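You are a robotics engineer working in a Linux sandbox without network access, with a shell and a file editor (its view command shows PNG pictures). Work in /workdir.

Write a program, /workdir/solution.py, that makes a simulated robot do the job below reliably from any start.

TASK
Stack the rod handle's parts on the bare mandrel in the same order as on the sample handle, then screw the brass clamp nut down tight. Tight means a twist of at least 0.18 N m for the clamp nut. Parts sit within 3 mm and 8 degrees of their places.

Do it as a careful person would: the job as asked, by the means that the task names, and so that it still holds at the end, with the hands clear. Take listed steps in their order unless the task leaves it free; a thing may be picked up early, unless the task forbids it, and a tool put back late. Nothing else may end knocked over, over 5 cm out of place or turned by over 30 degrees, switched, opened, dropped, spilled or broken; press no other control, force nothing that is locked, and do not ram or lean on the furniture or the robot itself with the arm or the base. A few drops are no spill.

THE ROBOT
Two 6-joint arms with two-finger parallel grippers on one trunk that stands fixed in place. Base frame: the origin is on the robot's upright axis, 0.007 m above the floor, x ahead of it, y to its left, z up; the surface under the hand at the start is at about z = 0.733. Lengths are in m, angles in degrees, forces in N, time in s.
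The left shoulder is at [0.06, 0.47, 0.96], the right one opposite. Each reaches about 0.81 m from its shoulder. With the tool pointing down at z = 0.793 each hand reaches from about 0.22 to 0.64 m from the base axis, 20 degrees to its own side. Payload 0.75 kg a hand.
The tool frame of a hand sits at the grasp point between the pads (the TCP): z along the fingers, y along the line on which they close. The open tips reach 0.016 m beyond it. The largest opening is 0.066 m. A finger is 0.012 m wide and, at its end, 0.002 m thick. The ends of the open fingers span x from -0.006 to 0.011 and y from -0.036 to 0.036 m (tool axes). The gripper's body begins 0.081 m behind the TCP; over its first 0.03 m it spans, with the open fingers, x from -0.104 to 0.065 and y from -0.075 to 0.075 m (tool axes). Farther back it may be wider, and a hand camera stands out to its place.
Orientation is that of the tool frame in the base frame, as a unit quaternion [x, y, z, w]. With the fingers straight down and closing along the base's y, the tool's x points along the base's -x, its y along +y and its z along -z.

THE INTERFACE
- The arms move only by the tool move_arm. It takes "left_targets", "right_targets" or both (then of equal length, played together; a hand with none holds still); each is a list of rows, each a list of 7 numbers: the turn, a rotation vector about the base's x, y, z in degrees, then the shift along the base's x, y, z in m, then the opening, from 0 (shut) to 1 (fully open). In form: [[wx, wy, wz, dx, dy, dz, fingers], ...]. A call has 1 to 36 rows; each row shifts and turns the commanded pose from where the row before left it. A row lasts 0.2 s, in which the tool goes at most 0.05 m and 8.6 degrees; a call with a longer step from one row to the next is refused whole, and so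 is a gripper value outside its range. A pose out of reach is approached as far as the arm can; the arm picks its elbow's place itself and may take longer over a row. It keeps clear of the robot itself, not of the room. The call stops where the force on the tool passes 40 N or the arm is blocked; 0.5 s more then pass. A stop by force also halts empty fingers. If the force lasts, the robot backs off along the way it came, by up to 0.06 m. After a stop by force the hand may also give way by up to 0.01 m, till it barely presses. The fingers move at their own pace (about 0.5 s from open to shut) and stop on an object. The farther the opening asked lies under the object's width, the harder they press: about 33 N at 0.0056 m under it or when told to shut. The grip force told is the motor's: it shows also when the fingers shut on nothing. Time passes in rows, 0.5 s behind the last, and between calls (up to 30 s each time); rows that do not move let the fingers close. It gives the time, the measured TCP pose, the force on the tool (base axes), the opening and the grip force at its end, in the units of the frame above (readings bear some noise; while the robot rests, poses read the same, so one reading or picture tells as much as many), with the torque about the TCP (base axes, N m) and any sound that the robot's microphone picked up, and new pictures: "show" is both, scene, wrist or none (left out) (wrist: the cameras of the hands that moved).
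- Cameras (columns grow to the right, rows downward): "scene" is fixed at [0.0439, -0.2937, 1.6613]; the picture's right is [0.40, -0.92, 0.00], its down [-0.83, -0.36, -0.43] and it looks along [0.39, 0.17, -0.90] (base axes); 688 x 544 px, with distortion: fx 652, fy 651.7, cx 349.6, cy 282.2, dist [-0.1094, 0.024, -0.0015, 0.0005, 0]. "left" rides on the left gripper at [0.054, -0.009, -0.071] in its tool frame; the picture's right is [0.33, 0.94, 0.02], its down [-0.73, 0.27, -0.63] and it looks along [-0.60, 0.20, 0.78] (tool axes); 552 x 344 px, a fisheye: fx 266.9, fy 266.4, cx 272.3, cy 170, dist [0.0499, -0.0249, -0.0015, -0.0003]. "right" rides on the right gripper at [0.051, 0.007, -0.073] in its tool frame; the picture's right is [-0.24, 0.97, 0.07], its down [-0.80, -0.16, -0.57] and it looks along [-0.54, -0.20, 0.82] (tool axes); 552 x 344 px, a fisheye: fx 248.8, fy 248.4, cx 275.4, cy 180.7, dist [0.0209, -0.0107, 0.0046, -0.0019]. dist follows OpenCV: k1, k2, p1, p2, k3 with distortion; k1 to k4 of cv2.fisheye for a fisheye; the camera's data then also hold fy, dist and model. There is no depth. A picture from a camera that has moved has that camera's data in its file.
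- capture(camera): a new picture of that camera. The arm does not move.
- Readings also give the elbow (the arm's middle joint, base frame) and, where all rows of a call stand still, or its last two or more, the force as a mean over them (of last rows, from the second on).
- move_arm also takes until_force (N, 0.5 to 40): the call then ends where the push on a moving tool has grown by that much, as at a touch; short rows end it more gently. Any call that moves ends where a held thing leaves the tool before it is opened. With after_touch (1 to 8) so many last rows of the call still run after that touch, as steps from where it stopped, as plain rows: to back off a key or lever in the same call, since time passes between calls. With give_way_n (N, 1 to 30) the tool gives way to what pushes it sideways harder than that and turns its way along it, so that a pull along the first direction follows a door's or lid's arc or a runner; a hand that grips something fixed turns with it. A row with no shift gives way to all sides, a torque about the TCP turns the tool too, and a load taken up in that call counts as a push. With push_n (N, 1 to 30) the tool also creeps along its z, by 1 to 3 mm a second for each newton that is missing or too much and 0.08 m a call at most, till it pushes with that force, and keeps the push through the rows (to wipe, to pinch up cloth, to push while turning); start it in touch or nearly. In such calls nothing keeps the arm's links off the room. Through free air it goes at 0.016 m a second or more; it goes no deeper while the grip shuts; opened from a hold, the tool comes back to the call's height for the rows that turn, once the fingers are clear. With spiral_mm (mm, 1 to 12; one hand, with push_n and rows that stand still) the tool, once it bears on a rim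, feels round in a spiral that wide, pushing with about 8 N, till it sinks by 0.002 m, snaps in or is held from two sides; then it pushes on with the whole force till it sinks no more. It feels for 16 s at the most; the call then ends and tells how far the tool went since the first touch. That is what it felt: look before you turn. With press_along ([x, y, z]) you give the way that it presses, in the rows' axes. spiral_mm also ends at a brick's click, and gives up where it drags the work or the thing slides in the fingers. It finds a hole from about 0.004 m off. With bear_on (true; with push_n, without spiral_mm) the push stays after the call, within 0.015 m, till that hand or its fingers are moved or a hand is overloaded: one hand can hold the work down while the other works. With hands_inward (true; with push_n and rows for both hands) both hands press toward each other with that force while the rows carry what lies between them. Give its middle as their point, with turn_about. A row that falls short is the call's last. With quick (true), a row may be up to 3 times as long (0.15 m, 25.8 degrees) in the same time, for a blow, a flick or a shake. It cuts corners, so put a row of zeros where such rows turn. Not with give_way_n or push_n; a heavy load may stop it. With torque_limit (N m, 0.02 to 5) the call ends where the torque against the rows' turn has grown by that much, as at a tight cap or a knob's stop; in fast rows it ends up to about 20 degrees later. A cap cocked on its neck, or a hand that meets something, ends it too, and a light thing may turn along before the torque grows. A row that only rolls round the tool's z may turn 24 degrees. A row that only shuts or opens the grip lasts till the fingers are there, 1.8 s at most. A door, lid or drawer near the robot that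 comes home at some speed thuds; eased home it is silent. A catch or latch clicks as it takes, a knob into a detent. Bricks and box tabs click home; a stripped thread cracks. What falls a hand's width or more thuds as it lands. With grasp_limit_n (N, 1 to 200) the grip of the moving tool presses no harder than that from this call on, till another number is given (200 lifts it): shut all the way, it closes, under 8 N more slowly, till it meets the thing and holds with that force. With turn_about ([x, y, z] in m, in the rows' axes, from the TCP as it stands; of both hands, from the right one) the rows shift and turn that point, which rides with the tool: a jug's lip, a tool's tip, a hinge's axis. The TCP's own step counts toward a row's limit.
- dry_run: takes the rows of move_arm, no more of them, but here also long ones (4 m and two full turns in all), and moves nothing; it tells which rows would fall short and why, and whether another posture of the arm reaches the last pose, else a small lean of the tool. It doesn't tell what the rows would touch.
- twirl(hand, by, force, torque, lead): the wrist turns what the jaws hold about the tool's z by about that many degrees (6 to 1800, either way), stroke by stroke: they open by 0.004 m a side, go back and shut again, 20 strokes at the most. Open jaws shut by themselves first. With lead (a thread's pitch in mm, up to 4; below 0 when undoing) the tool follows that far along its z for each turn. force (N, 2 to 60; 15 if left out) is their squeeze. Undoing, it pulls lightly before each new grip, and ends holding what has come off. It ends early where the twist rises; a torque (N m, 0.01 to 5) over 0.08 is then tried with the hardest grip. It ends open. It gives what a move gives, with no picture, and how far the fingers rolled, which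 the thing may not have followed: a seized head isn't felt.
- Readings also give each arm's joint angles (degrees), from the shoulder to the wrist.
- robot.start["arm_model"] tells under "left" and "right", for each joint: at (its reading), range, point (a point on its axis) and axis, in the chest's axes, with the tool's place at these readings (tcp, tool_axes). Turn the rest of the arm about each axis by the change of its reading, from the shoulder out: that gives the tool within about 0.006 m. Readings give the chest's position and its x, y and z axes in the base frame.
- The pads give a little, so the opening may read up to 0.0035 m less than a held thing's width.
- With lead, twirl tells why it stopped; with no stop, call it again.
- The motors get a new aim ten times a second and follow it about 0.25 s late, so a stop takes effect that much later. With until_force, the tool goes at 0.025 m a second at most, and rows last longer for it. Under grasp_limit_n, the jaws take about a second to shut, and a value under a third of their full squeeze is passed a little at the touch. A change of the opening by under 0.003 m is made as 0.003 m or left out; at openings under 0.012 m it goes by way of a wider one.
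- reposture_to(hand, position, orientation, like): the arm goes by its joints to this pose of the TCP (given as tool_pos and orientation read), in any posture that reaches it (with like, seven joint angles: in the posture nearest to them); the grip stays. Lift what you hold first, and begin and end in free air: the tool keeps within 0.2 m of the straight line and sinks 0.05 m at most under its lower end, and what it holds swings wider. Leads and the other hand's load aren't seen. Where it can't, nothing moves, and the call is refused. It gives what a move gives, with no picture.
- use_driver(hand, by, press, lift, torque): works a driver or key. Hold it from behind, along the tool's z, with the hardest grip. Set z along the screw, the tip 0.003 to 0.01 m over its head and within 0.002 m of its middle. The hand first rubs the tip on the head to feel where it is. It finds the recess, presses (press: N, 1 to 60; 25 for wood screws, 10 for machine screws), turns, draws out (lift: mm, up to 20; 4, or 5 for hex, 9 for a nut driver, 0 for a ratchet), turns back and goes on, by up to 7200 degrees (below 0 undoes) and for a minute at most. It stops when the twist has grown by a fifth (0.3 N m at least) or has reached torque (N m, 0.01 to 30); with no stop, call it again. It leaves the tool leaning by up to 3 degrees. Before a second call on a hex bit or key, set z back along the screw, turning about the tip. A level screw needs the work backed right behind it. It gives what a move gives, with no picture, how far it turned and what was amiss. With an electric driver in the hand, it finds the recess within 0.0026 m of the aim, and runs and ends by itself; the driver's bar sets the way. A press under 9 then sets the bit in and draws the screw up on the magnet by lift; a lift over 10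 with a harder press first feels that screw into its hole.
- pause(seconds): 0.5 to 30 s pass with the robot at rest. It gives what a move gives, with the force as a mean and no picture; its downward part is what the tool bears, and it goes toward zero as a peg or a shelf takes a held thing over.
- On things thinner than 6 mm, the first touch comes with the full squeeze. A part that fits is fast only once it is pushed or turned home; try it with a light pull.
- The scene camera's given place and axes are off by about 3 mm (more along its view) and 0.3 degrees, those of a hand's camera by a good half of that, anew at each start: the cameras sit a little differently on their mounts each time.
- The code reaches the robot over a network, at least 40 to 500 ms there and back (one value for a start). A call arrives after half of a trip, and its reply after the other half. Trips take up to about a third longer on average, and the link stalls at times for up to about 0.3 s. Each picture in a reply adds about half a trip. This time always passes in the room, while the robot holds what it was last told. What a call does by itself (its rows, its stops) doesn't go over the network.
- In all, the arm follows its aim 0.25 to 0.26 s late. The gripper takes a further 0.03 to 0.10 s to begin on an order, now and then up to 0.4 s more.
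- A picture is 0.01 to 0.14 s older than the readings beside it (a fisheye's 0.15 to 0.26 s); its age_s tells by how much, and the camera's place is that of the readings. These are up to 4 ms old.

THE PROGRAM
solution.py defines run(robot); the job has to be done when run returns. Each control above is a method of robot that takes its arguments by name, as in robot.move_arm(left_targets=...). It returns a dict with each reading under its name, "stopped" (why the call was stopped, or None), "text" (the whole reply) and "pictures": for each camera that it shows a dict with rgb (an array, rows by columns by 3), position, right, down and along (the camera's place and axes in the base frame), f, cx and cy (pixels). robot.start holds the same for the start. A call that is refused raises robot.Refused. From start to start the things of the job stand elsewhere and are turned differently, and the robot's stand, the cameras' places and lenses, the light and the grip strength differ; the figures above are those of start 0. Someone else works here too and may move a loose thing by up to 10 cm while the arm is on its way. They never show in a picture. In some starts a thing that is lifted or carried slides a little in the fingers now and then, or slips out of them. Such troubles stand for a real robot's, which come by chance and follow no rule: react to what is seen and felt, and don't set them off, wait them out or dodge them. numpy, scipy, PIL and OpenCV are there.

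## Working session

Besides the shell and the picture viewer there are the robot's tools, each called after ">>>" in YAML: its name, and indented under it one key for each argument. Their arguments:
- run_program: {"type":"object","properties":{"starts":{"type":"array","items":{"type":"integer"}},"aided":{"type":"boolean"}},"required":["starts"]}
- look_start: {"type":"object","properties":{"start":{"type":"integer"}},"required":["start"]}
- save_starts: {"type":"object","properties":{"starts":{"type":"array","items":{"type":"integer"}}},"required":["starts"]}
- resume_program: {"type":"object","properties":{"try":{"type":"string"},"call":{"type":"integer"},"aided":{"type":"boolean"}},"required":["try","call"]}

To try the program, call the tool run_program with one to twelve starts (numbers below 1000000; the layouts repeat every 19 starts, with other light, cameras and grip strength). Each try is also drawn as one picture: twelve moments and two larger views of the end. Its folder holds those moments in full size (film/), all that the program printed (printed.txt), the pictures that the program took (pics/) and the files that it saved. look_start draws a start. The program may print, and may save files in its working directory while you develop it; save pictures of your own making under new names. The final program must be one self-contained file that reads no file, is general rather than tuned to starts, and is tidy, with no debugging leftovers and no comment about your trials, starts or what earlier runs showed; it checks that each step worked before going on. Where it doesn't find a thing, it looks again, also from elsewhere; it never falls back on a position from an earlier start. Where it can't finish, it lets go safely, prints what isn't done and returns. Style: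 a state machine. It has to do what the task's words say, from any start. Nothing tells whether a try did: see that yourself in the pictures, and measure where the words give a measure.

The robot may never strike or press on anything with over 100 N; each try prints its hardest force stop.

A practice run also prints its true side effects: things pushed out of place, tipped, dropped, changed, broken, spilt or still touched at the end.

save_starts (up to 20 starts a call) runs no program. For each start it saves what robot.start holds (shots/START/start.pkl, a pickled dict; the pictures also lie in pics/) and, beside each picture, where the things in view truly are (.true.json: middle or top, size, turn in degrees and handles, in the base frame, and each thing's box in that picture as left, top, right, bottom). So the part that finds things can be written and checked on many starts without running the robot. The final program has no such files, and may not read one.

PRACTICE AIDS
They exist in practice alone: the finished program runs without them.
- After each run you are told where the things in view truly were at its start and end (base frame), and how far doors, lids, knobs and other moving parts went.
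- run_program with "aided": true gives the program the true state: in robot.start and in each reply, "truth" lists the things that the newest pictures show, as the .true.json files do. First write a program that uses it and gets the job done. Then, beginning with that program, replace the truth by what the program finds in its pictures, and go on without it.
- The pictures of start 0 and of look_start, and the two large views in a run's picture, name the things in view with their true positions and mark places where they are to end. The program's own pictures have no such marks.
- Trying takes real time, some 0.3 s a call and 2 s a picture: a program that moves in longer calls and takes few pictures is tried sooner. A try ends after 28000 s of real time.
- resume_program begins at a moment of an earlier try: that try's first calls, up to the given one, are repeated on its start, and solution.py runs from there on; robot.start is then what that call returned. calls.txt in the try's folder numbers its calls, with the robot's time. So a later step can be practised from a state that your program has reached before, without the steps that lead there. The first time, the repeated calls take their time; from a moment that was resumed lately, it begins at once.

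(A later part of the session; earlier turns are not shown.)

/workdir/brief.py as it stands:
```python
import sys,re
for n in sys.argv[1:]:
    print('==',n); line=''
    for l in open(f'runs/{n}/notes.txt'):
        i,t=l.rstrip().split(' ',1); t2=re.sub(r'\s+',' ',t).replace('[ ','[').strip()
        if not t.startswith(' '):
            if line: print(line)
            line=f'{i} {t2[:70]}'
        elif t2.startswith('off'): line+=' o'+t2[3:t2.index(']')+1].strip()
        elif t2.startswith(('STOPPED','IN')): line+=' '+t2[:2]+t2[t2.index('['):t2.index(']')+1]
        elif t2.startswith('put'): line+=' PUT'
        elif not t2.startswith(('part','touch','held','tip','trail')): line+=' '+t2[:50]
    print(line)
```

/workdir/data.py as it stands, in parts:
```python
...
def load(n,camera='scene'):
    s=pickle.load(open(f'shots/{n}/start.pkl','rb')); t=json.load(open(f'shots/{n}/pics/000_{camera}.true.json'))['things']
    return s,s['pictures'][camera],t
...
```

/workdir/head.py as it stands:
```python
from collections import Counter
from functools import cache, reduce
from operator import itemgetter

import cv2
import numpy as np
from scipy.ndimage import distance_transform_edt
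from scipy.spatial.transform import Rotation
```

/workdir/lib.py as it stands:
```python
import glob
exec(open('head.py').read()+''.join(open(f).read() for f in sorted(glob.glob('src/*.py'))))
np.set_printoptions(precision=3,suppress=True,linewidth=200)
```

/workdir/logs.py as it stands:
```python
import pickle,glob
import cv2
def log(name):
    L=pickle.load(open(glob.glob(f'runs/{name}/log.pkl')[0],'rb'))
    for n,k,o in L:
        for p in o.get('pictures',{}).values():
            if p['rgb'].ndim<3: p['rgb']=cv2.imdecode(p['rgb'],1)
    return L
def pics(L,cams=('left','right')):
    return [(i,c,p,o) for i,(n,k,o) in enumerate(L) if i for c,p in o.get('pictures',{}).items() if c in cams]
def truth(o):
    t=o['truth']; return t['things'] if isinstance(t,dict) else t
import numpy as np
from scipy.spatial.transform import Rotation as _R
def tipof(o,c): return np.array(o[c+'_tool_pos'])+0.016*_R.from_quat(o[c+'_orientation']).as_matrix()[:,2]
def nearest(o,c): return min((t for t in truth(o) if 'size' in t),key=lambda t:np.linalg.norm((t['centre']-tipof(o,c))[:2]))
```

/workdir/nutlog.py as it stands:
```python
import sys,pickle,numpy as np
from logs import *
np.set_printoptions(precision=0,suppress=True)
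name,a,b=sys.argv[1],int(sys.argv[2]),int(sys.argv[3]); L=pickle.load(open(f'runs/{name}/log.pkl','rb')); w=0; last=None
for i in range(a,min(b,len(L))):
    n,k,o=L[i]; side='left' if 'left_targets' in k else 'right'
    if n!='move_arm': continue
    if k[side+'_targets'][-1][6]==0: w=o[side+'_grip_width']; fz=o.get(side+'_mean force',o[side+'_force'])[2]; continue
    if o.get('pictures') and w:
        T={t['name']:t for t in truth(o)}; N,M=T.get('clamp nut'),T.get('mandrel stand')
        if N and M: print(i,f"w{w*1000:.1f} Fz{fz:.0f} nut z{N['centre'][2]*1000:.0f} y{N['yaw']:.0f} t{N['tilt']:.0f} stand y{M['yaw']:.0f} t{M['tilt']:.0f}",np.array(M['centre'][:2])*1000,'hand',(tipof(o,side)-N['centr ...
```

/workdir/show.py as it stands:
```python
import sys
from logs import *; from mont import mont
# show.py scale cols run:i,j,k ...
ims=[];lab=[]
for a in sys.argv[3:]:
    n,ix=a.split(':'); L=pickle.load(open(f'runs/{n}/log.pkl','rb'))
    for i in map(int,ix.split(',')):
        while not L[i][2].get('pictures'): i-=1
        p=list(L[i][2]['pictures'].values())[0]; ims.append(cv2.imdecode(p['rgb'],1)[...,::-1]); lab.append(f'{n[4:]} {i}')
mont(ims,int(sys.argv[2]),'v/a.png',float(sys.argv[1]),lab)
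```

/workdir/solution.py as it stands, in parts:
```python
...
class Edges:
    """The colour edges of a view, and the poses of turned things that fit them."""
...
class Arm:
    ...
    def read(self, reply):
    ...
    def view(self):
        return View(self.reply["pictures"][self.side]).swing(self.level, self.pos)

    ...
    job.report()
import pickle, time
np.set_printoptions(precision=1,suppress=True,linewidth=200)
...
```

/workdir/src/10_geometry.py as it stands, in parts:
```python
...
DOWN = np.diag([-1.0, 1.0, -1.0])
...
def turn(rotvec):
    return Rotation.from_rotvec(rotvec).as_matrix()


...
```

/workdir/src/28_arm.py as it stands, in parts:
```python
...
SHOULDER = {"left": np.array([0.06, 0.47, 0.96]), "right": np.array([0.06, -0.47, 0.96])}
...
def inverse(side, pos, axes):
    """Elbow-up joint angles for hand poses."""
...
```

```bash
cd /workdir && python brief.py 028_start10 | tail -32 | cut -c1-260; python nutlog.py 028_start10 500 2000 | tail -30
```

```text
112 blue ring right [270.9 33. ] [-43. 0.] 0.02 0.024 o[-1.9 4. 0. ] o[0.7 -4.6 0. ] o[-0.7 2.3 0. ] IN[-0.9 0.1 -8.1] top 0.0 0.95
169 long cork right [374.5 -160.2] [-15. 0.] 0.027 0.038 o[0.9 3.5 0. ] IN[-0.6 0.4 -14.4] top 0.0 0.74
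202 burl ring right [262.2 -15.5] [-34. 0.] 0.017 0.024 o[-0.7 0. 0. ] IN[0.6 -0. -10.4] top 0.0 0.88
233 red ring right [358.9 -53.2] [144. 0.] 0.019 0.023 o[-0.5 -0.8 0. ] ST[0.8 0.3 -1.6] ST[1.5 0.1 -0.5] ST[0.9 0.2 -0.3] IN[0.1 0.2 -10.5] top 0.06 0.63
292 reel seat left [362.2 35.2] [-105. 0.] 0.024 0.041 o[-1.6 2.4 0. ] PUT
324 reel seat right [284.9 -58.8] [111. 0.] 0.013 0.023 o[0.1 -3.2 0. ] ST[0.9 -0.5 -1.3] IN[-0.9 -0.8 -15.6] top 0.04 0.91
366 blue ring right [195.5 20.9] [185. 20.] 0.004 0.017 o[0.2 -1.5 -2.1] PUT
381 Setback: out of reach PUT
398 blue ring right [285.2 -70.7] [51. 0.] 0.009 0.014 o[6.1 2.3 0. ] o[-1.4 0.3 0. ] ST[0.3 0.4 -0.6] IN[-0.7 -0. -9.3] top 0.06 0.88
441 short cork left [234.9 216.3] [-195. 20.] 0.021 0.032 o[-4.7 -1.9 -2.1] o[-3.4 3.8 -2.1] o[1.5 -1.6 -2.1] PUT
484 short cork right [287.9 -64.2] [61. 0.] 0.019 0.019 o[0.3 1.4 0. ] IN[-0.5 0.4 -13.4] top 0.0 0.56
517 burl ring left [306.3 123.4] [-55. 0.] 0.03 0.049 o[-4.1 0.6 0. ] o[3.7 -0.8 0. ] PUT
563 burl ring right [287.3 -61.6] [41. 0.] 0.019 0.02 o[1.6 1.1 0. ] ST[0.4 0. -2.6] ST[-0.8 0.1 -2. ] ST[-0.1 -0.1 2.7] IN[1.1 1.1 -10.6] top 0.0 0.64
618 winding check left [358.5 88.6] [-52. 0.] 0.03 0.043 o[2.7 -0.3 0. ] PUT
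648 winding check right [284.8 -61. ] [61. 0.] 0.021 0.021 o[4.1 -0.4 0. ] o[-2. 0.1 0. ] IN[-0.2 -0.7 -8.9] top 0.0 0.8
689 clamp nut left [209.4 -39.9] [-184. 20.] 0.012 0.03 o[-6.8 -2.4 -2.1] o[1.6 0.9 -2.1] PUT
732 clamp nut right [291.2 -65.2] [60. 0.] 0.017 0.017 o[0.3 0.5 0. ] IN[-0.7 0.1 -4. ] top 0.0 0.39 nut [0.4 0. -12.6] [2.5 4.9 -67.3] 0.51 nut [-1.8 -0.1 -8.6] [-1.7 -0.9 2. ] 0.94 nut [-0.4 -0.1 -8.6] [1.1 0.1 2.7] 0.85 nut [-2.1 -1.3 -7.8] [-0.6 -0. 3.4] 0
769 centre [0.2 -0.1 -8.2] nut [-0.2 -0.4 -9.3] [1.7 0.2 3.4] 0.84 nut [-2.1 -1.4 -8.5] [-0.8 0.5 3.6] 0.88
775 centre [0.4 0.2 -8.9] nut [0.2 -1. -9.8] [1.6 0.2 2.5] 0.87 nut [-1.3 -2. -9.1] [0.1 -0.5 2.7] 0.87
781 centre [0.8 -0.2 -9.4] nut [0.3 -2.2 -10.7] [-0.1 -0.3 1.5] 0.87 nut [-0.9 -2.6 -9.8] [-0.6 -0.4 1.7] 0.86
787 centre [-0.4 -0.5 -10.2] nut [0.6 -2.1 -11.2] [1.2 -0.5 1.7] 0.85 nut [-1. -3.1 -10.3] [0.4 -1. 2.6] 0.91
793 centre [0.8 -0.9 -10.8] nut [0.7 -4. -11.8] [0. -1.3 0.9] 0.88 nut [-1. -4.3 -11. ] [-0.8 -0.6 1.5] 0.89
799 centre [-0.5 -1.1 -11.4] nut [0.6 -3.8 -12.4] [0.9 -1.7 0.6] 0.89 nut [-0.9 -4.6 -11.9] [0.1 -1.9 0.7] 0.88
805 centre [0.4 -1.9 -12.2] nut [1. -4.4 -13. ] [1.2 0.2 0.6] 0.87 nut [-1.1 -4.9 -12.4] [-0.8 0. -1.5] 0.88
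811 centre [0.1 0.1 -12.7] nut [1.1 -4.6 -13.7] [1.1 0.1 -1.9] 0.85 nut [-0.4 -5.2 -13.1] [-1.1 -0.1 -1. ] 0.87
817 centre [-0. -0.1 -13.4] nut [1.5 -5.6 -14.5] [1.2 -0.3 -1.8] 0.83 nut [0. -6.1 -13.3] [-0.2 -1.2 -3.1] 0.81
823 centre [0.5 -0.8 -13.9] nut [1.8 -6.6 -15.3] [1.7 -1.4 -3.1] 0.79 nut [0.3 -7.2 -14.3] [-0.1 -2.7 -3.7] 0.75
829 centre [0.8 -2.1 -14.8] nut [-0.9 -7.8 -15.6] [-2.3 -1.9 -1.6] 0.82 nut [-2.2 -8.4 -14.8] [-3.3 -2.4 -3.4] 0.93
835 centre [-2.8 -2.2 -15.2] stopped in row 6 (right hand): the torque grew by  nut [-0.6 -7.6 -15.4] [2.2 2. -3.6] 0.77 nut [-2.6 -8.4 -14.8] [-1.4 -1.3 1.1] 0.92
841 centre [0.3 -0. -15.1]
861 tighten [-0.04, -0.02, -0.0, 0.06, 0.05, -0.03] [0.16, 0.16, 0.18, 0.1
864 Done: the handle is stacked and the nut is tight.
515 w26.6 Fz3 nut z749 y-28 t0 stand y179 t0 [ 268. -170.] hand [  54. -138.  283.]
564 w25.8 Fz2 nut z749 y-28 t0 stand y179 t0 [ 268. -170.] hand [ 73. -27. 116.]
616 w25.9 Fz3 nut z749 y-28 t0 stand y179 t0 [ 268. -170.] hand [  52. -137.  283.]
649 w22.1 Fz9 nut z749 y-28 t0 stand y179 t0 [ 268. -170.] hand [ 68. -29. 116.]
687 w21.9 Fz4 nut z749 y-28 t0 stand y179 t0 [ 268. -170.] hand [  52. -135.  286.]
733 w27.0 Fz3 nut z749 y29 t0 stand y179 t0 [ 268. -170.] hand [ -5.  -3. 115.]
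759 w26.9 Fz6 nut z978 y24 t0 stand y179 t0 [ 268. -170.] hand [-1. -5. 55.]
773 w27.5 Fz4 nut z978 y-155 t0 stand y179 t0 [ 268. -170.] hand [  1.   2. -11.]
779 w27.5 Fz0 nut z977 y26 t0 stand y178 t0 [ 269. -171.] hand [  0.   2. -10.]
785 w27.5 Fz0 nut z976 y-154 t0 stand y177 t0 [ 269. -172.] hand [ 2.  3. -9.]
791 w27.5 Fz4 nut z976 y26 t0 stand y177 t0 [ 269. -172.] hand [  1.   3. -10.]
797 w27.5 Fz6 nut z975 y-154 t0 stand y174 t0 [ 269. -173.] hand [ 2.  3. -8.]
803 w27.5 Fz3 nut z975 y27 t0 stand y173 t0 [ 269. -174.] hand [ 1.  5. -9.]
809 w27.5 Fz1 nut z974 y-153 t0 stand y173 t0 [ 269. -174.] hand [ 1.  2. -8.]
815 w27.5 Fz8 nut z973 y26 t0 stand y172 t0 [ 269. -174.] hand [ 2.  2. -5.]
821 w27.5 Fz6 nut z973 y-154 t0 stand y171 t0 [ 270. -175.] hand [ 1.  2. -6.]
827 w27.5 Fz2 nut z972 y26 t0 stand y169 t0 [ 270. -176.] hand [ 1.  3. -5.]
833 w27.7 Fz2 nut z972 y-135 t0 stand y165 t0 [ 267. -177.] hand [ 5.  4. -7.]
839 w28.0 Fz-0 nut z972 y-143 t0 stand y164 t0 [ 267. -177.] hand [ 1.  0. -4.]
```

```bash
cd /workdir && python brief.py 028_start2 | tail -40 | cut -c1-260; python nutlog.py 028_start2 1000 2000 | tail -40
```

```text
1008 Setback: the clamp nut is not where it was
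1012 clamp nut left [560.6 129.3] [-74. 20.] 0.006 0.035
1013 Setback: the clamp nut is not where it was
1018 search 0.3 0.0
1019 search 0.3 -0.2
1020 search 0.48 -0.15
1022 search 0.3 0.2
1023 search 0.48 0.15
1024 search 0.4 0.38
1026 search 0.4 -0.38
1026 Setback: the clamp nut is not in sight
1029 clamp nut left [303.5 156.2] [-132. 0.] 0.009 0.021 o[-1.4 -1.4 0. ] IN[-0.5 0. -5.9] top 0.0 0.92 nut [0.1 0. -8.3] [-1. 0. -62.8] 0.45 nut [-0.3 0.4 -5.3] [-0.1 0.2 6.3] 0.9 nut [-1.5 1.6 -5.4] [0.5 -0.2 9.3] 0.85 nut [0.8 1.4 -5.3] [1.4 -0.7 9.3] 0.94
1065 centre [0.8 -0.2 -5.3] nut [-1.5 1.9 -5.5] [-0.7 -0. 9.4] 0.83 nut [1. 1.4 -5.8] [1.3 -1. 9.1] 0.95
1071 centre [0.2 -0.2 -5.7] nut [-1.4 1.7 -6.3] [-1.2 -0.1 8.5] 0.84 nut [0.9 1.5 -6.5] [0.9 0.1 8.4] 0.94
1077 centre [-0.3 0.2 -6.4] nut [-1.5 1.7 -6.9] [-1. 0. 8.2] 0.86 nut [0.8 1. -6.9] [1.1 -0.9 8.2] 0.95
1083 centre [-0.1 -0.2 -6.9] nut [-1. 1.7 -7.3] [-0.1 -0.2 8.7] 0.87 nut [1.2 1.2 -7.4] [1.9 -1.1 8.7] 0.95
1089 centre [0.8 -0.4 -7.4] nut [-0.6 1.7 -7.8] [-0.5 0.1 7.5] 0.92 nut [1.6 1.6 -8.1] [2.1 0.4 7.2] 0.93
1095 centre [0.7 0.5 -8. ] nut [-0.6 1.6 -8.5] [-1.4 -0.4 7.2] 0.91 nut [2. 1.6 -8.7] [1.4 -0.8 7.1] 0.92
1101 centre [-0.1 -0.3 -8.6] nut [-0.4 1.7 -9.1] [-0.5 -0.1 6.4] 0.93 nut [1.8 1.3 -9.2] [1. -0.3 5.8] 0.93
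1107 centre [0.2 0. -9.2] nut [-0.4 1.6 -9.7] [-0.8 0.4 5.4] 0.89 nut [1.6 1.1 -9.9] [0.5 -0.1 5.3] 0.91
1113 centre [-0.2 0.3 -9.8] nut [-0.5 1.5 -10.3] [-0.5 -0.2 6.3] 0.91 nut [1.6 1.5 -10.4] [1.5 -0.9 6.3] 0.92
1119 centre [0.4 -0.3 -10.3] nut [-0.3 1.5 -10.8] [-0.6 -0.3 4.9] 0.91 nut [2.1 1.2 -10.9] [1.3 -0.6 4.8] 0.91
1125 centre [0.2 -0.2 -10.9] nut [-0.3 1.4 -11.5] [-0.4 0.2 5.5] 0.87 nut [2.1 1.1 -11.8] [1.7 -0.8 3.7] 0.9
1131 centre [0.5 -0.1 -11.7] stopped in row 5 (left hand): the torque grew by t nut [1.1 0.6 -12.4] [-1. -1.1 -1.9] 0.85 nut [3.8 0.5 -11.8] [1.2 -1.6 14.3] 0.9
1137 centre [0.1 -0.7 -12.1]
1172 tighten [0.05, 0.03, -0.01, -0.05, 0.02, 0.03] [0.17, 0.17, 0.17, 0.15 nut [1.1 1.3 -11.3] [-1.3 -1.4 13.4] 0.81 nut [3.7 0.8 -11.5] [0.1 -1.5 29.6] 0.83
1176 centre [-1.3 0.4 -11.4] stopped in row 3 (left hand): the torque grew by t nut [-0.1 1.5 -11.4] [-2.9 -2.4 24.6] 0.83 nut [2.2 1.2 -11.5] [-0.5 -2. 40.6] 0.82
1182 centre [-2.8 1.4 -11.4]
1213 tighten [-0.0, 0.03, -0.01, -0.01, 0.02, 0.02] [0.16, 0.16, 0.15, 0.13 nut [0.2 2.3 -11.2] [1.1 -3.1 32.7] 0.83 nut [2.9 2.3 -11.7] [3.2 -2. 46.8] 0.75
1217 centre [0.4 2.3 -11.5] stopped in row 5 (left hand): the torque grew by t nut [-3.4 4.9 -11.3] [-0.1 -0.5 42.6] 0.48 nut [-1.3 4.4 -11.6] [2.4 -1.3 58.4] 0.71
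1223 centre [-2. 6. -11.4]
1260 tighten [0.0, 0.02, 0.03, 0.01, 0.03, 0.05] [0.12, 0.18, 0.14, 0.18, 0 nut [1.1 5.1 -12.1] [1.4 -9.3 59.4] 0.2
1262 Setback: the nut is not on the mandrel nut [-0.2 0.2 -12.5] [6. 2.2 -71.9] 0.2
1267 Setback: the nut is not on the mandrel
1271 clamp nut left [558.1 131.1] [-64. 20.] 0.006 0.033
1272 Setback: the clamp nut is not where it was
1276 clamp nut left [573.3 117.1] [-75. 20.] 0.006 0.038
1277 Setback: the clamp nut is not where it was
1280 Not done: still to be put on the mandrel: clamp nut
1280 Not done: the nut is not tight.
1007 w25.7 Fz6 nut z737 y112 t0 stand y-55 t0 [291.  22.] hand [  3. -13. 129.]
1055 w25.4 Fz4 nut z956 y-177 t0 stand y-55 t0 [291.  22.] hand [-1. -1. 62.]
1069 w23.8 Fz-0 nut z956 y4 t0 stand y-56 t0 [291.  22.] hand [ -2.   2. -13.]
1075 w23.8 Fz-0 nut z955 y-175 t0 stand y-56 t0 [291.  22.] hand [ -1.   2. -11.]
1081 w23.8 Fz0 nut z954 y6 t0 stand y-56 t0 [292.  22.] hand [ -2.   1. -11.]
1087 w23.8 Fz-0 nut z954 y-169 t0 stand y-56 t0 [292.  22.] hand [ -3.   2. -12.]
1093 w24.1 Fz0 nut z953 y17 t0 stand y-56 t0 [292.  22.] hand [ -2.   1. -10.]
1099 w23.8 Fz-0 nut z953 y-162 t0 stand y-57 t0 [292.  22.] hand [ -1.   2. -10.]
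1105 w24.1 Fz-0 nut z952 y18 t0 stand y-57 t0 [292.  22.] hand [-2.  2. -9.]
1111 w24.4 Fz2 nut z952 y-161 t0 stand y-57 t0 [292.  22.] hand [-2.  1. -9.]
1117 w24.1 Fz-0 nut z951 y19 t0 stand y-57 t0 [293.  22.] hand [-3.  1. -9.]
1123 w24.8 Fz-0 nut z950 y-160 t0 stand y-57 t0 [293.  22.] hand [-3.  2. -7.]
1129 w24.4 Fz-0 nut z950 y20 t0 stand y-57 t0 [293.  22.] hand [-3.  1. -9.]
1135 w26.4 Fz2 nut z950 y-18 t0 stand y-60 t0 [294.  21.] hand [-2.  3. -2.]
1174 w24.8 Fz2 nut z950 y-18 t0 stand y-60 t0 [294.  21.] hand [ -1.   3. -16.]
1180 w25.7 Fz-1 nut z950 y-21 t0 stand y-63 t0 [293.  22.] hand [ -0.   4. -28.]
1215 w24.8 Fz0 nut z950 y-22 t0 stand y-64 t0 [293.  23.] hand [ -4.   4. -36.]
1221 w26.1 Fz1 nut z950 y-31 t0 stand y-73 t0 [290.  25.] hand [ -3.   2. -46.]
1262 w21.1 Fz5 nut z952 y-41 t3 stand y-83 t3 [290.  23.] hand [  5.  15. -65.]
```

```bash
cd /workdir && cat > nl2.py <<'E'
import sys,pickle,numpy as np
from logs import *
np.set_printoptions(precision=1,suppress=True)
name,a,b=sys.argv[1],int(sys.argv[2]),int(sys.argv[3]); L=pickle.load(open(f'runs/{name}/log.pkl','rb')); st=int(sys.argv[4]) if len(sys.argv)>4 else 1
for i in range(a,min(b,len(L)),st):
    n,k,o=L[i]; side=k.get('hand') or ('left' if 'left_targets' in k else 'right')
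    if n in('capture','start'): continue
    T={t['name']:t for t in truth(o)}; N,M=T.get('clamp nut'),T.get('mandrel stand')
    fz=np.array(o.get(side+'_mean force',o[side+'_force']))
    s=f"{i} w{o[side+'_grip_width']*1000:.1f} g{o[side+'_finger_force']:.0f} F{fz.round()} M{o[side+'_moment'][2]:.2f} q{np.array(o[side+'_joint angles'])[[1,3,4,5,6]]}"
    if N and M: s+=f" nut z{N['centre'][2]*1000:.0f} y{N['yaw']:.0f} st y{M['yaw']:.0f} t{M['tilt']:.0f} h{((tipof(o,side)-N['centre'])*1000).round()}"
    print(s.replace('. ',' ').replace('.]',']').replace('  ',' '),'STOP' if o['stopped'] else '')
E
python nl2.py 028_start2 1129 1150; python nl2.py 028_start2 1150 1176 2; echo; python nl2.py 028_start10 836 864
```

```text
1129 w38.6 g0 F[ 0 -1 1] M0.00 q[ 31.6 63.7  3.6 85.8 -90.3] nut z950 y20 st y-57 t0 h[-3 1 -9] 
1130 w38.6 g0 F[-4 8 -2] M-0.02 q[31.6 63.4 3 86.2 89.8] nut z950 y20 st y-57 t0 h[-3 2 -7] 
1131 w38.6 g0 F[-4 9 -2] M-0.02 q[31.6 63.4 3 86.2 89.8] nut z950 y20 st y-57 t0 h[-3 2 -7] 
1132 w26.4 g8 F[-3 6 -1] M0.01 q[31.6 63.2 2.9 86.3 90.3] nut z950 y20 st y-57 t0 h[-2 1 -6] 
1133 w26.4 g8 F[ 2 -4 2] M-0.07 q[31.6 63.3 2.8 85.9 52.3] nut z950 y-18 st y-60 t0 h[-1 2 -7] STOP
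1134 w38.3 g0 F[ 1 -1 0] M-0.02 q[31.6 63.3 2.8 85.9 52.3] nut z950 y-18 st y-60 t0 h[-1 2 -7] 
1135 w38.3 g0 F[-5 9 -3] M0.02 q[ 33.1 59.9  3.6 89.8 -90 ] nut z950 y-18 st y-60 t0 h[-2 3 -2] 
1136 w38.3 g0 F[ 1 -2 -2] M0.03 q[33 63  1.9 86.3 90.3] nut z950 y-18 st y-60 t0 h[ -1  3 -18] 
1137 w38.3 g0 F[-2 3 -3] M0.01 q[33 63  1.9 86.3 90.3] nut z950 y-18 st y-60 t0 h[ -1  3 -18] 
1138 w38.3 g0 F[ 3 -6 -0] M0.04 q[33 63  3.2 86.2 36 ] nut z950 y-18 st y-60 t0 h[ -3  2 -17] 
1139 w38.3 g0 F[ 4 -8 0] M0.02 q[33 63  3.3 86.1 33.1] nut z950 y-18 st y-60 t0 h[ -3  1 -17] 
1140 w38.3 g0 F[ 3 -6 -0] M-0.02 q[33 63  3.3 86.1 29.9] nut z950 y-18 st y-60 t0 h[ -3  1 -17] 
1141 w38.3 g0 F[ 3 -7 0] M-0.06 q[33 63  3.3 86.2 27.1] nut z950 y-18 st y-60 t0 h[ -3  1 -17] 
1142 w38.3 g0 F[ 2 -5 -0] M0.01 q[33 63  3.3 86.2 23.7] nut z950 y-18 st y-60 t0 h[ -3  2 -17] 
1143 w38.3 g0 F[ 3 -6 -0] M0.02 q[33 63  3.3 86.2 21 ] nut z950 y-18 st y-60 t0 h[ -3  2 -17] 
1144 w24.8 g33 F[ 0 -1 -4] M0.02 q[33 63  3.3 86.2 21 ] nut z950 y-18 st y-60 t0 h[ -2  2 -17] 
1145 w24.8 g33 F[ 2 -3 -2] M0.01 q[33 63  3.3 86.2 21 ] nut z950 y-18 st y-60 t0 h[ -2  2 -17] 
1146 w24.8 g33 F[ 3 -6 1] M0.01 q[33 63  3.3 86.2 20.9] nut z950 y-18 st y-60 t0 h[ -2  2 -18] 
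1147 w24.8 g34 F[-1 2 0] M0.03 q[32.9 63.3 3.4 86 20.9] nut z950 y-18 st y-60 t0 h[ -2  2 -18] 
1148 w24.8 g33 F[ 2 -3 1] M-0.01 q[32.9 63.3 3.5 86 20.9] nut z950 y-18 st y-60 t0 h[ -2  2 -18] 
1149 w24.8 g33 F[ 3 -4 5] M0.00 q[32.9 63.3 3.5 86 20.9] nut z950 y-18 st y-60 t0 h[ -2  2 -18] 
1150 w24.8 g33 F[0 1 3] M-0.03 q[32.9 63.3 3.5 85.9 20.8] nut z950 y-18 st y-60 t0 h[ -2  2 -18] 
1152 w24.8 g33 F[-1 4 3] M0.01 q[32.9 63.3 3.5 85.9 20.8] nut z950 y-18 st y-60 t0 h[ -2  2 -18] 
1154 w24.8 g33 F[-4 6 2] M0.00 q[32.9 63.2 3.5 86 20.9] nut z950 y-18 st y-60 t0 h[ -2  2 -18] 
1156 w24.8 g33 F[-1 1 4] M0.18 q[32.9 63.2 3.5 86 18.7] nut z950 y-18 st y-60 t0 h[ -2  2 -18] 
1158 w24.8 g34 F[-2 4 4] M0.18 q[32.9 63.2 3.7 86 12.4] nut z950 y-18 st y-60 t0 h[ -2  2 -18] 
1160 w24.8 g33 F[-2 4 4] M0.17 q[33.1 63  3.7 86.2 6.5] nut z950 y-18 st y-60 t0 h[ -2  2 -18] 
1162 w24.8 g33 F[-3 5 3] M0.15 q[33.2 62.8 3.8 86.4 0.3] nut z950 y-18 st y-60 t0 h[ -2  2 -18] 
1164 w24.8 g33 F[-2 2 4] M0.13 q[33.2 62.8 3.8 86.4 -5.5] nut z950 y-18 st y-60 t0 h[ -2  2 -18] 
1166 w24.8 g33 F[-3 4 4] M0.22 q[ 33.5 62.4  4  86.9 -11.5] nut z950 y-18 st y-60 t0 h[ -2  2 -18] 
1168 w24.8 g33 F[-3 5 4] M0.17 q[ 33.5 62.4  4.1 86.9 -17.9] nut z950 y-18 st y-60 t0 h[ -2  2 -18] 
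1170 w24.8 g33 F[-2 2 4] M0.20 q[ 33.6 62.2  4  87.1 -23.5] nut z950 y-18 st y-60 t0 h[ -2  2 -18] 
1172 w38.6 g0 F[-3 5 -1] M0.00 q[ 33.6 62.1  4.1 87.2 -24.3] nut z950 y-18 st y-60 t0 h[ -2  2 -18] 
1174 w38.6 g0 F[-5 9 -2] M0.03 q[ 34.7 60  3.5 89.7 -90.1] nut z950 y-18 st y-60 t0 h[ -1  3 -16] 

836 w27.7 g5 F[1 2 0] M0.04 q[ 2.9 101.7 -3.2 76.3 -88.6] nut z972 y-135 st y165 t0 h[ 2 2 -6] 
837 w28.0 g6 F[-2 -1 -0] M-0.04 q[ 2.9 101.7 -2.8 76.5 -52.6] nut z972 y-143 st y164 t0 h[ 2 2 -6] STOP
838 w40.8 g0 F[-0 0 0] M0.00 q[ 2.9 101.7 -2.7 76.5 -53.4] nut z972 y-143 st y164 t0 h[ 2 2 -6] 
839 w40.8 g0 F[-2 -4 -2] M-0.01 q[ 3.5 100.6 -3.5 78.5 89.8] nut z972 y-143 st y164 t0 h[ 1 0 -4] 
840 w40.8 g0 F[2 3 0] M0.01 q[ 3.5 101.3 -2.2 76.7 -91.2] nut z972 y-143 st y164 t0 h[ 2 3 -9] 
841 w40.8 g0 F[2 2 0] M0.02 q[ 3.5 101.3 -2.2 76.7 -91.2] nut z972 y-143 st y164 t0 h[ 2 3 -9] 
842 w40.8 g0 F[3 3 1] M-0.04 q[ 3.5 101.5 -3.1 76.4 -36.8] nut z972 y-143 st y164 t0 h[ 4 2 -9] 
843 w40.8 g0 F[1 1 0] M-0.02 q[ 3.5 101.5 -3.2 76.4 -33.8] nut z972 y-143 st y164 t0 h[ 4 2 -9] 
844 w40.8 g0 F[3 5 2] M-0.01 q[ 3.5 101.7 -3.2 76.2 -30.8] nut z972 y-143 st y164 t0 h[ 3  2 -10] 
845 w40.8 g0 F[ 1 1 -1] M0.07 q[ 3.5 101.7 -3.3 76.4 -27.9] nut z972 y-143 st y164 t0 h[ 3  2 -10] 
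846 w40.8 g0 F[ 2 2 -0] M0.05 q[ 3.5 101.7 -3.3 76.4 -24.7] nut z972 y-143 st y164 t0 h[ 3  2 -10] 
847 w40.8 g0 F[ 0 -1 -2] M-0.02 q[ 3.5 101.7 -3.4 76.6 -21.4] nut z972 y-143 st y164 t0 h[ 3  1 -10] 
848 w27.0 g33 F[ 1 2 -0] M0.02 q[ 3.5 101.7 -3.3 76.6 -21.4] nut z972 y-143 st y164 t0 h[ 1  1 -10] 
849 w27.0 g33 F[2 3 5] M-0.02 q[ 3.4 101.8 -3.3 76.5 -21.3] nut z972 y-143 st y164 t0 h[ 2  1 -10] 
850 w27.0 g33 F[1 1 9] M-0.03 q[ 3.4 101.8 -3.3 76.4 -21.3] nut z972 y-143 st y164 t0 h[ 2  1 -10] 
851 w27.0 g33 F[0 1 3] M0.15 q[ 3.4 101.8 -3.3 76.4 -19 ] nut z972 y-145 st y164 t0 h[ 2  1 -10] 
852 w27.0 g33 F[0 0 0] M0.15 q[ 3.4 101.8 -3.3 76.4 -16.3] nut z972 y-147 st y164 t0 h[ 2  1 -10] 
853 w27.0 g34 F[1 1 0] M0.17 q[ 3.4 101.8 -3.3 76.4 -13.4] nut z972 y-150 st y164 t0 h[ 2  1 -10] 
854 w27.0 g33 F[1 0 1] M0.13 q[ 3.4 101.8 -3.3 76.4 -10.2] nut z972 y-150 st y164 t0 h[ 2  1 -10] 
855 w26.9 g33 F[1 1 1] M0.14 q[ 3.4 101.8 -3.4 76.4 -7.2] nut z972 y-151 st y164 t0 h[ 2  1 -10] 
856 w26.9 g33 F[1 1 0] M0.18 q[ 3.4 101.8 -3.4 76.4 -4.4] nut z972 y-153 st y164 t0 h[ 2  2 -10] 
857 w26.9 g33 F[-0 -1 0] M0.23 q[ 3.4 101.8 -3.6 76.4 -1.3] nut z972 y-155 st y164 t0 h[ 2  2 -10] 
858 w26.9 g33 F[ 1 1 -0] M0.27 q[ 3.4 101.8 -3.7 76.4  1.8] nut z972 y-157 st y164 t0 h[ 2  2 -10] 
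859 w26.9 g33 F[ 1 -0 -0] M0.29 q[ 3.4 101.8 -3.6 76.4  4.3] nut z972 y-159 st y164 t0 h[ 2  2 -10] 
860 w26.9 g33 F[ 0 -0 -2] M0.21 q[ 3.4 101.8 -3.7 76.4  4.9] nut z972 y-160 st y164 t0 h[ 2  1 -10] 
861 w41.0 g0 F[-1 -1 -3] M0.01 q[ 3.4 101.8 -3.7 76.5  5.8] nut z972 y-160 st y164 t0 h[ 2  1 -10] 
862 w41.0 g0 F[ 1 2 -1] M-0.05 q[ 3.4 101.8 -3.7 76.5  0.2] nut z972 y-160 st y164 t0 h[ 2  1 -10] 
863 w41.0 g0 F[ 1 0 -4] M0.00 q[ 1.9 93.9 -3.7 85.8 -0.9] nut z972 y-160 st y164 t0 h[ 3 2 41] 
```

```bash
cd /workdir && ls runs/028_start10 runs/028_start10/film; ls runs/028_start10/pics | wc -l; tail -5 runs/028_start10/calls.txt; python - <<'E'
import pickle
L=pickle.load(open('runs/028_start10/log.pkl','rb'))
from logs import *
for t in truth(L[861][2]): print(t)
print(L[858][2]['text']); print(L[837][2]['text'][:600])
E
```

```text
runs/028_start10:
calls.txt
film
film.png
job.pkl
log.pkl
notes.txt
pics
printed.txt
solution.py

runs/028_start10/film:
00_0s.png
01_64s.png
02_107s.png
03_217s.png
04_373s.png
05_550s.png
06_646s.png
07_854s.png
08_1065s.png
09_1252s.png
10_1376s.png
11_1545s.png
416
860 1535.2 s move_arm
861 1536.7 s move_arm
862 1538.0 s move_arm
863 1539.5 s move_arm
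864 1545.3 s move_arm
{'name': 'mandrel stand', 'centre': [0.267, -0.177, 0.86], 'size': [0.098, 0.098, 0.237], 'yaw': 164.0, 'tilt': 0, 'foot_top_z': [0.741, 0.978]}
{'name': 'butt ring', 'centre': [0.268, -0.177, 0.77], 'size': [0.029, 0.029, 0.014], 'yaw': -64.0, 'tilt': 0, 'foot_top_z': [0.763, 0.777]}
{'name': 'trim ring', 'centre': [0.267, -0.178, 0.913], 'size': [0.027, 0.027, 0.008], 'yaw': -81.0, 'tilt': 0, 'foot_top_z': [0.91, 0.917]}
{'name': 'long cork grip', 'centre': [0.267, -0.178, 0.808], 'size': [0.028, 0.028, 0.047], 'yaw': 141.0, 'tilt': 0, 'foot_top_z': [0.784, 0.831]}
{'name': 'burl ring', 'centre': [0.267, -0.177, 0.949], 'size': [0.027, 0.027, 0.012], 'yaw': -45.0, 'tilt': 0, 'foot_top_z': [0.943, 0.954]}
{'name': 'trim ring', 'centre': [0.267, -0.178, 0.847], 'size': [0.027, 0.027, 0.008], 'yaw': -92.0, 'tilt': 0, 'foot_top_z': [0.843, 0.851]}
{'name': 'rod reel seat', 'centre': [0.267, -0.178, 0.88], 'size': [0.025, 0.025, 0.059], 'yaw': 16.0, 'tilt': 0, 'foot_top_z': [0.851, 0.91]}
{'name': 'trim ring', 'centre': [0.267, -0.177, 0.781], 'size': [0.027, 0.027, 0.008], 'yaw': -92.0, 'tilt': 0, 'foot_top_z': [0.777, 0.784]}
{'name': 'short cork grip', 'centre': [0.267, -0.178, 0.93], 'size': [0.028, 0.028, 0.025], 'yaw': 89.0, 'tilt': 0, 'foot_top_z': [0.917, 0.943]}
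{'name': 'burl ring', 'centre': [0.267, -0.177, 0.837], 'size': [0.027, 0.027, 0.012], 'yaw': 168.0, 'tilt': 0, 'foot_top_z': [0.831, 0.843]}
{'name': 'winding check', 'centre': [0.267, -0.178, 0.959], 'size': [0.023, 0.023, 0.01], 'yaw': -73.0, 'tilt': 0, 'foot_top_z': [0.954, 0.964]}
{'name': 'clamp nut', 'centre': [0.267, -0.177, 0.972], 'size': [0.028, 0.028, 0.015], 'yaw': -160.0, 'tilt': 0, 'foot_top_z': [0.964, 0.979]}
{'name': 'soaking tub', 'centre': [0.514, -0.077, 0.777], 'size': [0.139, 0.135, 0.071], 'yaw': -94.0, 'tilt': 0, 'foot_top_z': [0.742, 0.813]}
{'name': 'lid', 'centre': [0.511, 0.075, 0.951], 'size': [0.032, 0.032, 0.013], 'yaw': -109.0, 'tilt': 0, 'foot_top_z': [0.945, 0.958]}
{'name': 'power switch', 'centre': [0.527, -0.408, 0.844], 'handles': [[0.528, -0.405, 0.844]], 'moves': 'turns', 'axis': [0.91, -0.41, 0.0], 'pivot': [0.526, -0.41, 0.843], 'now': 12.0, 'shut_open': [-12.0, 12.0]}
{'name': 'water bottle', 'centre': [0.511, 0.075, 0.848], 'size': [0.064, 0.064, 0.213], 'yaw': -109.0, 'tilt': 0, 'foot_top_z': [0.741, 0.954]}
time_s: 1532.5
left_tool_pos: [0.2379, 0.5387, 1.0867]
left_orientation: [0.001, 1.0, -0.003, 0.002]
left_force: [1.0, -0.6, 1.0]
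left_mean force: [1.14, -0.34, 0.44]
left_moment: [0.08, 0.04, -0.01]
left_grip_width: 0.0442
left_finger_force: 0.0
left_joint angles: [-21.6, -31.7, 0.0, 114.1, 0.4, 97.5, -21.7]
left_elbow: [-0.04, 0.431, 1.2471]
right_tool_pos: [0.2683, -0.1745, 0.9778]
right_orientation: [-0.468, 0.883, -0.034, 0.003]
right_force: [0.7, 1.6, -0.6]
right_mean force: [0.79, 1.08, -0.09]
right_moment: [-0.05, 0.16, 0.27]
right_grip_width: 0.0269
right_finger_force: 33.0
right_joint angles: [56.8, 3.4, 0.0, 101.8, -3.7, 76.4, 1.8]
right_elbow: [0.102, -0.405, 1.2562]
right joints allow a turn about the tool's z of: [170.0, -170.0]
chest position: [-0.0001, -0.0, 0.9602]
chest axes: [[1.0, 0.0, 0.0], [0.0, 1.0, 0.0], [0.0, 0.0, 1.0]]
time_s: 1501.5
left_tool_pos: [0.2379, 0.5387, 1.0867]
left_orientation: [0.001, 1.0, -0.003, 0.002]
left_force: [0.5, -1.1, -0.2]
left_moment: [0.03, 0.02, 0.06]
left_grip_width: 0.0442
left_finger_force: 0.0
left_joint angles: [-21.6, -31.7, 0.0, 114.1, 0.4, 97.5, -21.7]
left_elbow: [-0.04, 0.431, 1.2471]
right_tool_pos: [0.2688, -0.1746, 0.9817]
right_orientation: [0.817, -0.577, 0.024, 0.008]
right_force: [-1.5, -1.0, -0.1]
right_moment: [0.15, -0.09, -0.04]
right_grip_width: 0.028
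right_finger_force: 6.3
right_joint angles: [56.3, 2.9, 0.0, 101.7, -2.8, 76.5, -52.6]
right_elbow: [0.1009, 
```

```bash
cd /workdir && python show.py 0.9 3 028_start10:773,839,840 028_start2:1129,1135,1136 028_start1:535,545,560
```

```text
(no output)
```

View /workdir/v/a.png

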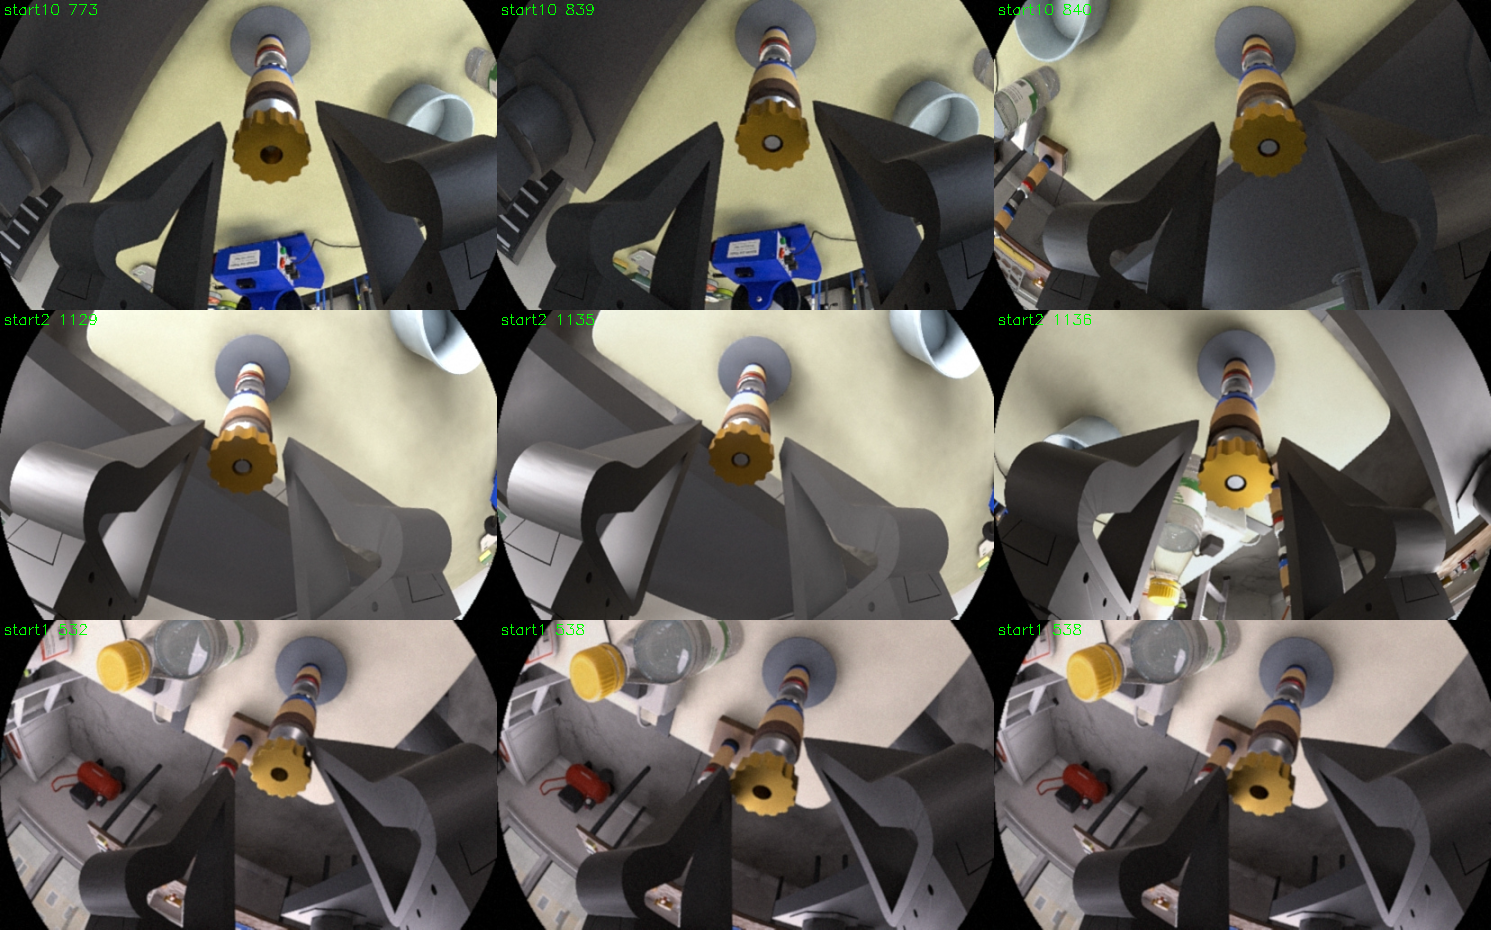

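```bash
cd /workdir && cat > t16.py <<'E'
from lib import *
import pickle,sys
for name in sys.argv[1:]:
    L=pickle.load(open(f'runs/{name}/log.pkl','rb'))
    A={s:(np.array(L[0][2][s+'_tool_pos']),DOWN) for s in SHOULDER}
    for i,(n,k,o) in enumerate(L):
        if n!='move_arm': continue
        s='left' if 'left_targets' in k else 'right'
        p,R=A[s]
        for r in k[s+'_targets']:
            R=turn(np.radians(r[:3]))@R; p=p+r[3:6]
        A[s]=p,R
        M=Rotation.from_quat(o[s+'_orientation']).as_matrix()
        if o['stopped'] or 'out of reach' in o['text']:
            print(name,i,o['stopped'], [l for l in o['text'].split('\n') if 'reach' in l])
            print('   aim-meas pos',(p-o[s+'_tool_pos'])*1000,'lean',np.degrees(R[:,2]-M[:,2]))
            print('   q aim',np.degrees(inverse(s,p+0.016*R[:,2],R)),'\n   q meas',np.degrees(inverse(s,np.array(o[s+'_tool_pos'])+0.016*M[:,2],M)),o[s+'_joint angles'])
            A[s]=np.array(o[s+'_tool_pos']),M
E
python t16.py 028_start2 028_start10 2>&1 | head -30
```

```text
028_start2 1133 stopped in row 5 (left hand): the torque grew by the amount asked; the commanded pose is now the measured one []
   aim-meas pos [-1.822  1.001 -1.447] lean [ 0.002 -0.96   0.02 ]
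   q aim [-61.258  30.502  65.509  -3.284  83.89   90.   ] 
   q meas [-61.313  31.56   63.431  -2.813  85.745 -52.368] [61.3, 31.6, 0.0, 63.3, 2.8, 85.9, 52.3]
028_start2 1178 stopped in row 3 (left hand): the torque grew by the amount asked; the commanded pose is now the measured one []
   aim-meas pos [-0.619 -0.063 10.098] lean [ 0.13  -1.391 -0.039]
   q aim [-61.411  33.016  63.855  -2.817  85.339  90.   ] 
   q meas [-61.561  34.432  63.381  -2.272  85.674 -83.131] [61.6, 34.5, 0.0, 63.3, 2.3, 85.7, 83.1]
028_start2 1219 stopped in row 5 (left hand): the torque grew by the amount asked; the commanded pose is now the measured one []
   aim-meas pos [ 3.453  0.745 10.998] lean [ 1.292 -1.036 -0.158]
   q aim [-61.592  34.356  64.891  -2.275  84.811  90.   ] 
   q meas [-61.719  35.809  64.588  -2.932  85.191 -59.493] [61.7, 35.8, 0.0, 64.6, 2.9, 85.2, 59.5]
028_start10 381 None ['right hand out of reach, approached as far as the arm can: row 12 (row 12: joint 5 at its end (1 is at the shoulder); short by 0.029 m and 6.0 degrees)']
   aim-meas pos [   1.039   -3.316 -271.418] lean [-3.289 -3.923  1.013]
   q aim [ 65.579  46.97   68.186 -10.762  82.292 158.412] 
   q meas [ 66.366  41.565  24.093 -14.72  125.775 147.697] [66.3, 41.9, 0.0, 23.5, -14.8, 126.1, 147.5]
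028_start10 837 stopped in row 6 (right hand): the torque grew by the amount asked; the commanded pose is now the measured one []
   aim-meas pos [-0.703  1.565  1.401] lean [ 0.441  2.122 -0.032]
   q aim [ 56.03    1.731 102.826  -1.98   74.421  90.   ] 
   q meas [ 56.249   2.907 101.658  -2.803  76.439 -52.607] [56.3, 2.9, 0.0, 101.7, -2.8, 76.5, -52.6]
```

```bash
cd /workdir && ls runs/028_start10/pics | head -4; mkdir -p cases && cat > replay.py <<'E'
# replay a logged run with its own solution.py; dump the Edges.follow cases and job snapshots
import sys,pickle,os,inspect,copy
import numpy as np
from logs import log
name=sys.argv[1]; L=log(name); G={}
src=open(f'runs/{name}/solution.py').read(); src=src[:src.index('import pickle, time')]
exec(src,G); G['note']=lambda *a,**k:None; G['ORDER']=[0]
class End(Exception): pass
class Fake:
    start=L[0][2]; i=0
    class Refused(Exception): pass
    def __getattr__(s,n):
        def f(**k):
            s.i+=1
            if s.i>=len(L): raise End('end')
            m,kk,o=L[s.i]
            if m!=n or set(k)!=set(kk): raise End(f'diverged {s.i}')
            return o
        return f
R=Fake(); cases=[]; snaps={}
old=G['Edges'].follow
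def follow(e,kind,foot,axis,reach):
    out=old(e,kind,foot,axis,reach); st=[f.function for f in inspect.stack()[1:4]]; arm=job.hand
    cases.append(dict(run=name,i=R.i,by=st,kind=kind,foot=foot,axis=axis,reach=reach,pos=e.view.pos,axes=e.view.axes,scale=e.scale,out=out,hand=arm.pos,tool=arm.level@arm.axes,side=arm.side,table=job.table))
    return out
G['Edges'].follow=follow
job=G['Job'](R); job.setbacks=6; state=job.survey
try:
    while state and job.setbacks<18:
        snaps[R.i,state.__name__]=copy.deepcopy({k:v for k,v in vars(job).items() if k not in('robot','arms','room','worker','hand','scene')}|{'arms':{s:{k:v for k,v in vars(a).items() if k not in('robot','reply')} for s,a in job.arms.items()},'worker':getattr(job,'worker',job.hand).side,'hand':job.hand.side})
        try: state=state()
        except G['Setback']: job.setbacks+=1; state=job.recover
except End as e: print(name,e)
pickle.dump((cases,snaps),open(f'cases/{name}.pkl','wb')); print(name,len(cases),R.i,len(L))
E
export OMP_NUM_THREADS=1; (for s in 1 2 3 9; do python replay.py 028_start$s; done > cases/a.txt 2>&1 &) ; (for s in 10 5 7; do python replay.py 028_start$s; done > cases/b.txt 2>&1 &) ; sleep 150; cat cases/*.txt
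```

```text
000_left.json
000_left.png
000_right.json
000_right.png
028_start1 diverged 28
028_start1 3 28 723
028_start2 diverged 273
028_start2 38 273 1281
028_start3 diverged 45
028_start3 11 45 67
028_start9 diverged 503
028_start9 80 503 519
028_start10 diverged 5
028_start10 0 5 865
028_start5 diverged 451
028_start5 70 451 1496
028_start7 diverged 32
028_start7 4 32 652
```

```bash
cd /workdir && ls runs/028_start10/pics | grep png | sed -n '1,14p;200,210p' | tr '\n' ' '; python - <<'E'
import pickle
L=pickle.load(open('runs/028_start10/log.pkl','rb'))
print([(i,c) for i,(n,k,o) in enumerate(L) for c in o.get('pictures',{})][:14], sum(len(o.get('pictures',{})) for n,k,o in L))
E
```

```text
000_left.png 000_right.png 000_scene.png 004_scene.png 005_right.png 007_right.png 008_right.png 011_left.png 014_scene.png 015_right.png 017_right.png 018_right.png 019_right.png 022_right.png 868_right.png 874_right.png 875_right.png 880_right.png 881_right.png 886_right.png 887_right.png 892_right.png 893_right.png [(0, 'scene'), (0, 'right'), (0, 'left'), (3, 'scene'), (4, 'right'), (5, 'right'), (6, 'right'), (8, 'left'), (10, 'scene'), (11, 'right'), (12, 'right'), (13, 'right'), (14, 'right'), (16, 'right')] 208
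```

```bash
cd /workdir && cat >> logs.py <<'E'
def exact(name):
    """log with the lossless pictures"""
    import os
    L=pickle.load(open(f'runs/{name}/log.pkl','rb'))
    for c in ('scene','left','right'):
        fs=sorted(glob.glob(f'runs/{name}/pics/*_{c}.png'),key=lambda f:int(os.path.basename(f).split('_')[0]))
        ps=[o['pictures'][c] for n,k,o in L if c in o.get('pictures',{})]
        if len(fs)!=len(ps): print('count',c,len(fs),len(ps))
        for j,p in enumerate(ps): p['rgb']=np.ascontiguousarray(cv2.imread(fs[j])[...,::-1]) if j<len(fs) else cv2.imdecode(p['rgb'],1)
    return L
E
sed -i 's/from logs import log$/from logs import exact as log/' replay.py
export OMP_NUM_THREADS=1; (for s in 1 2 3 9; do python replay.py 028_start$s; done > cases/a.txt 2>&1 &) ; (for s in 10 5 7; do python replay.py 028_start$s; done > cases/b.txt 2>&1 &) ; sleep 120; cat cases/*.txt
```

```text
028_start1 114 722 723
028_start10 142 864 865
```

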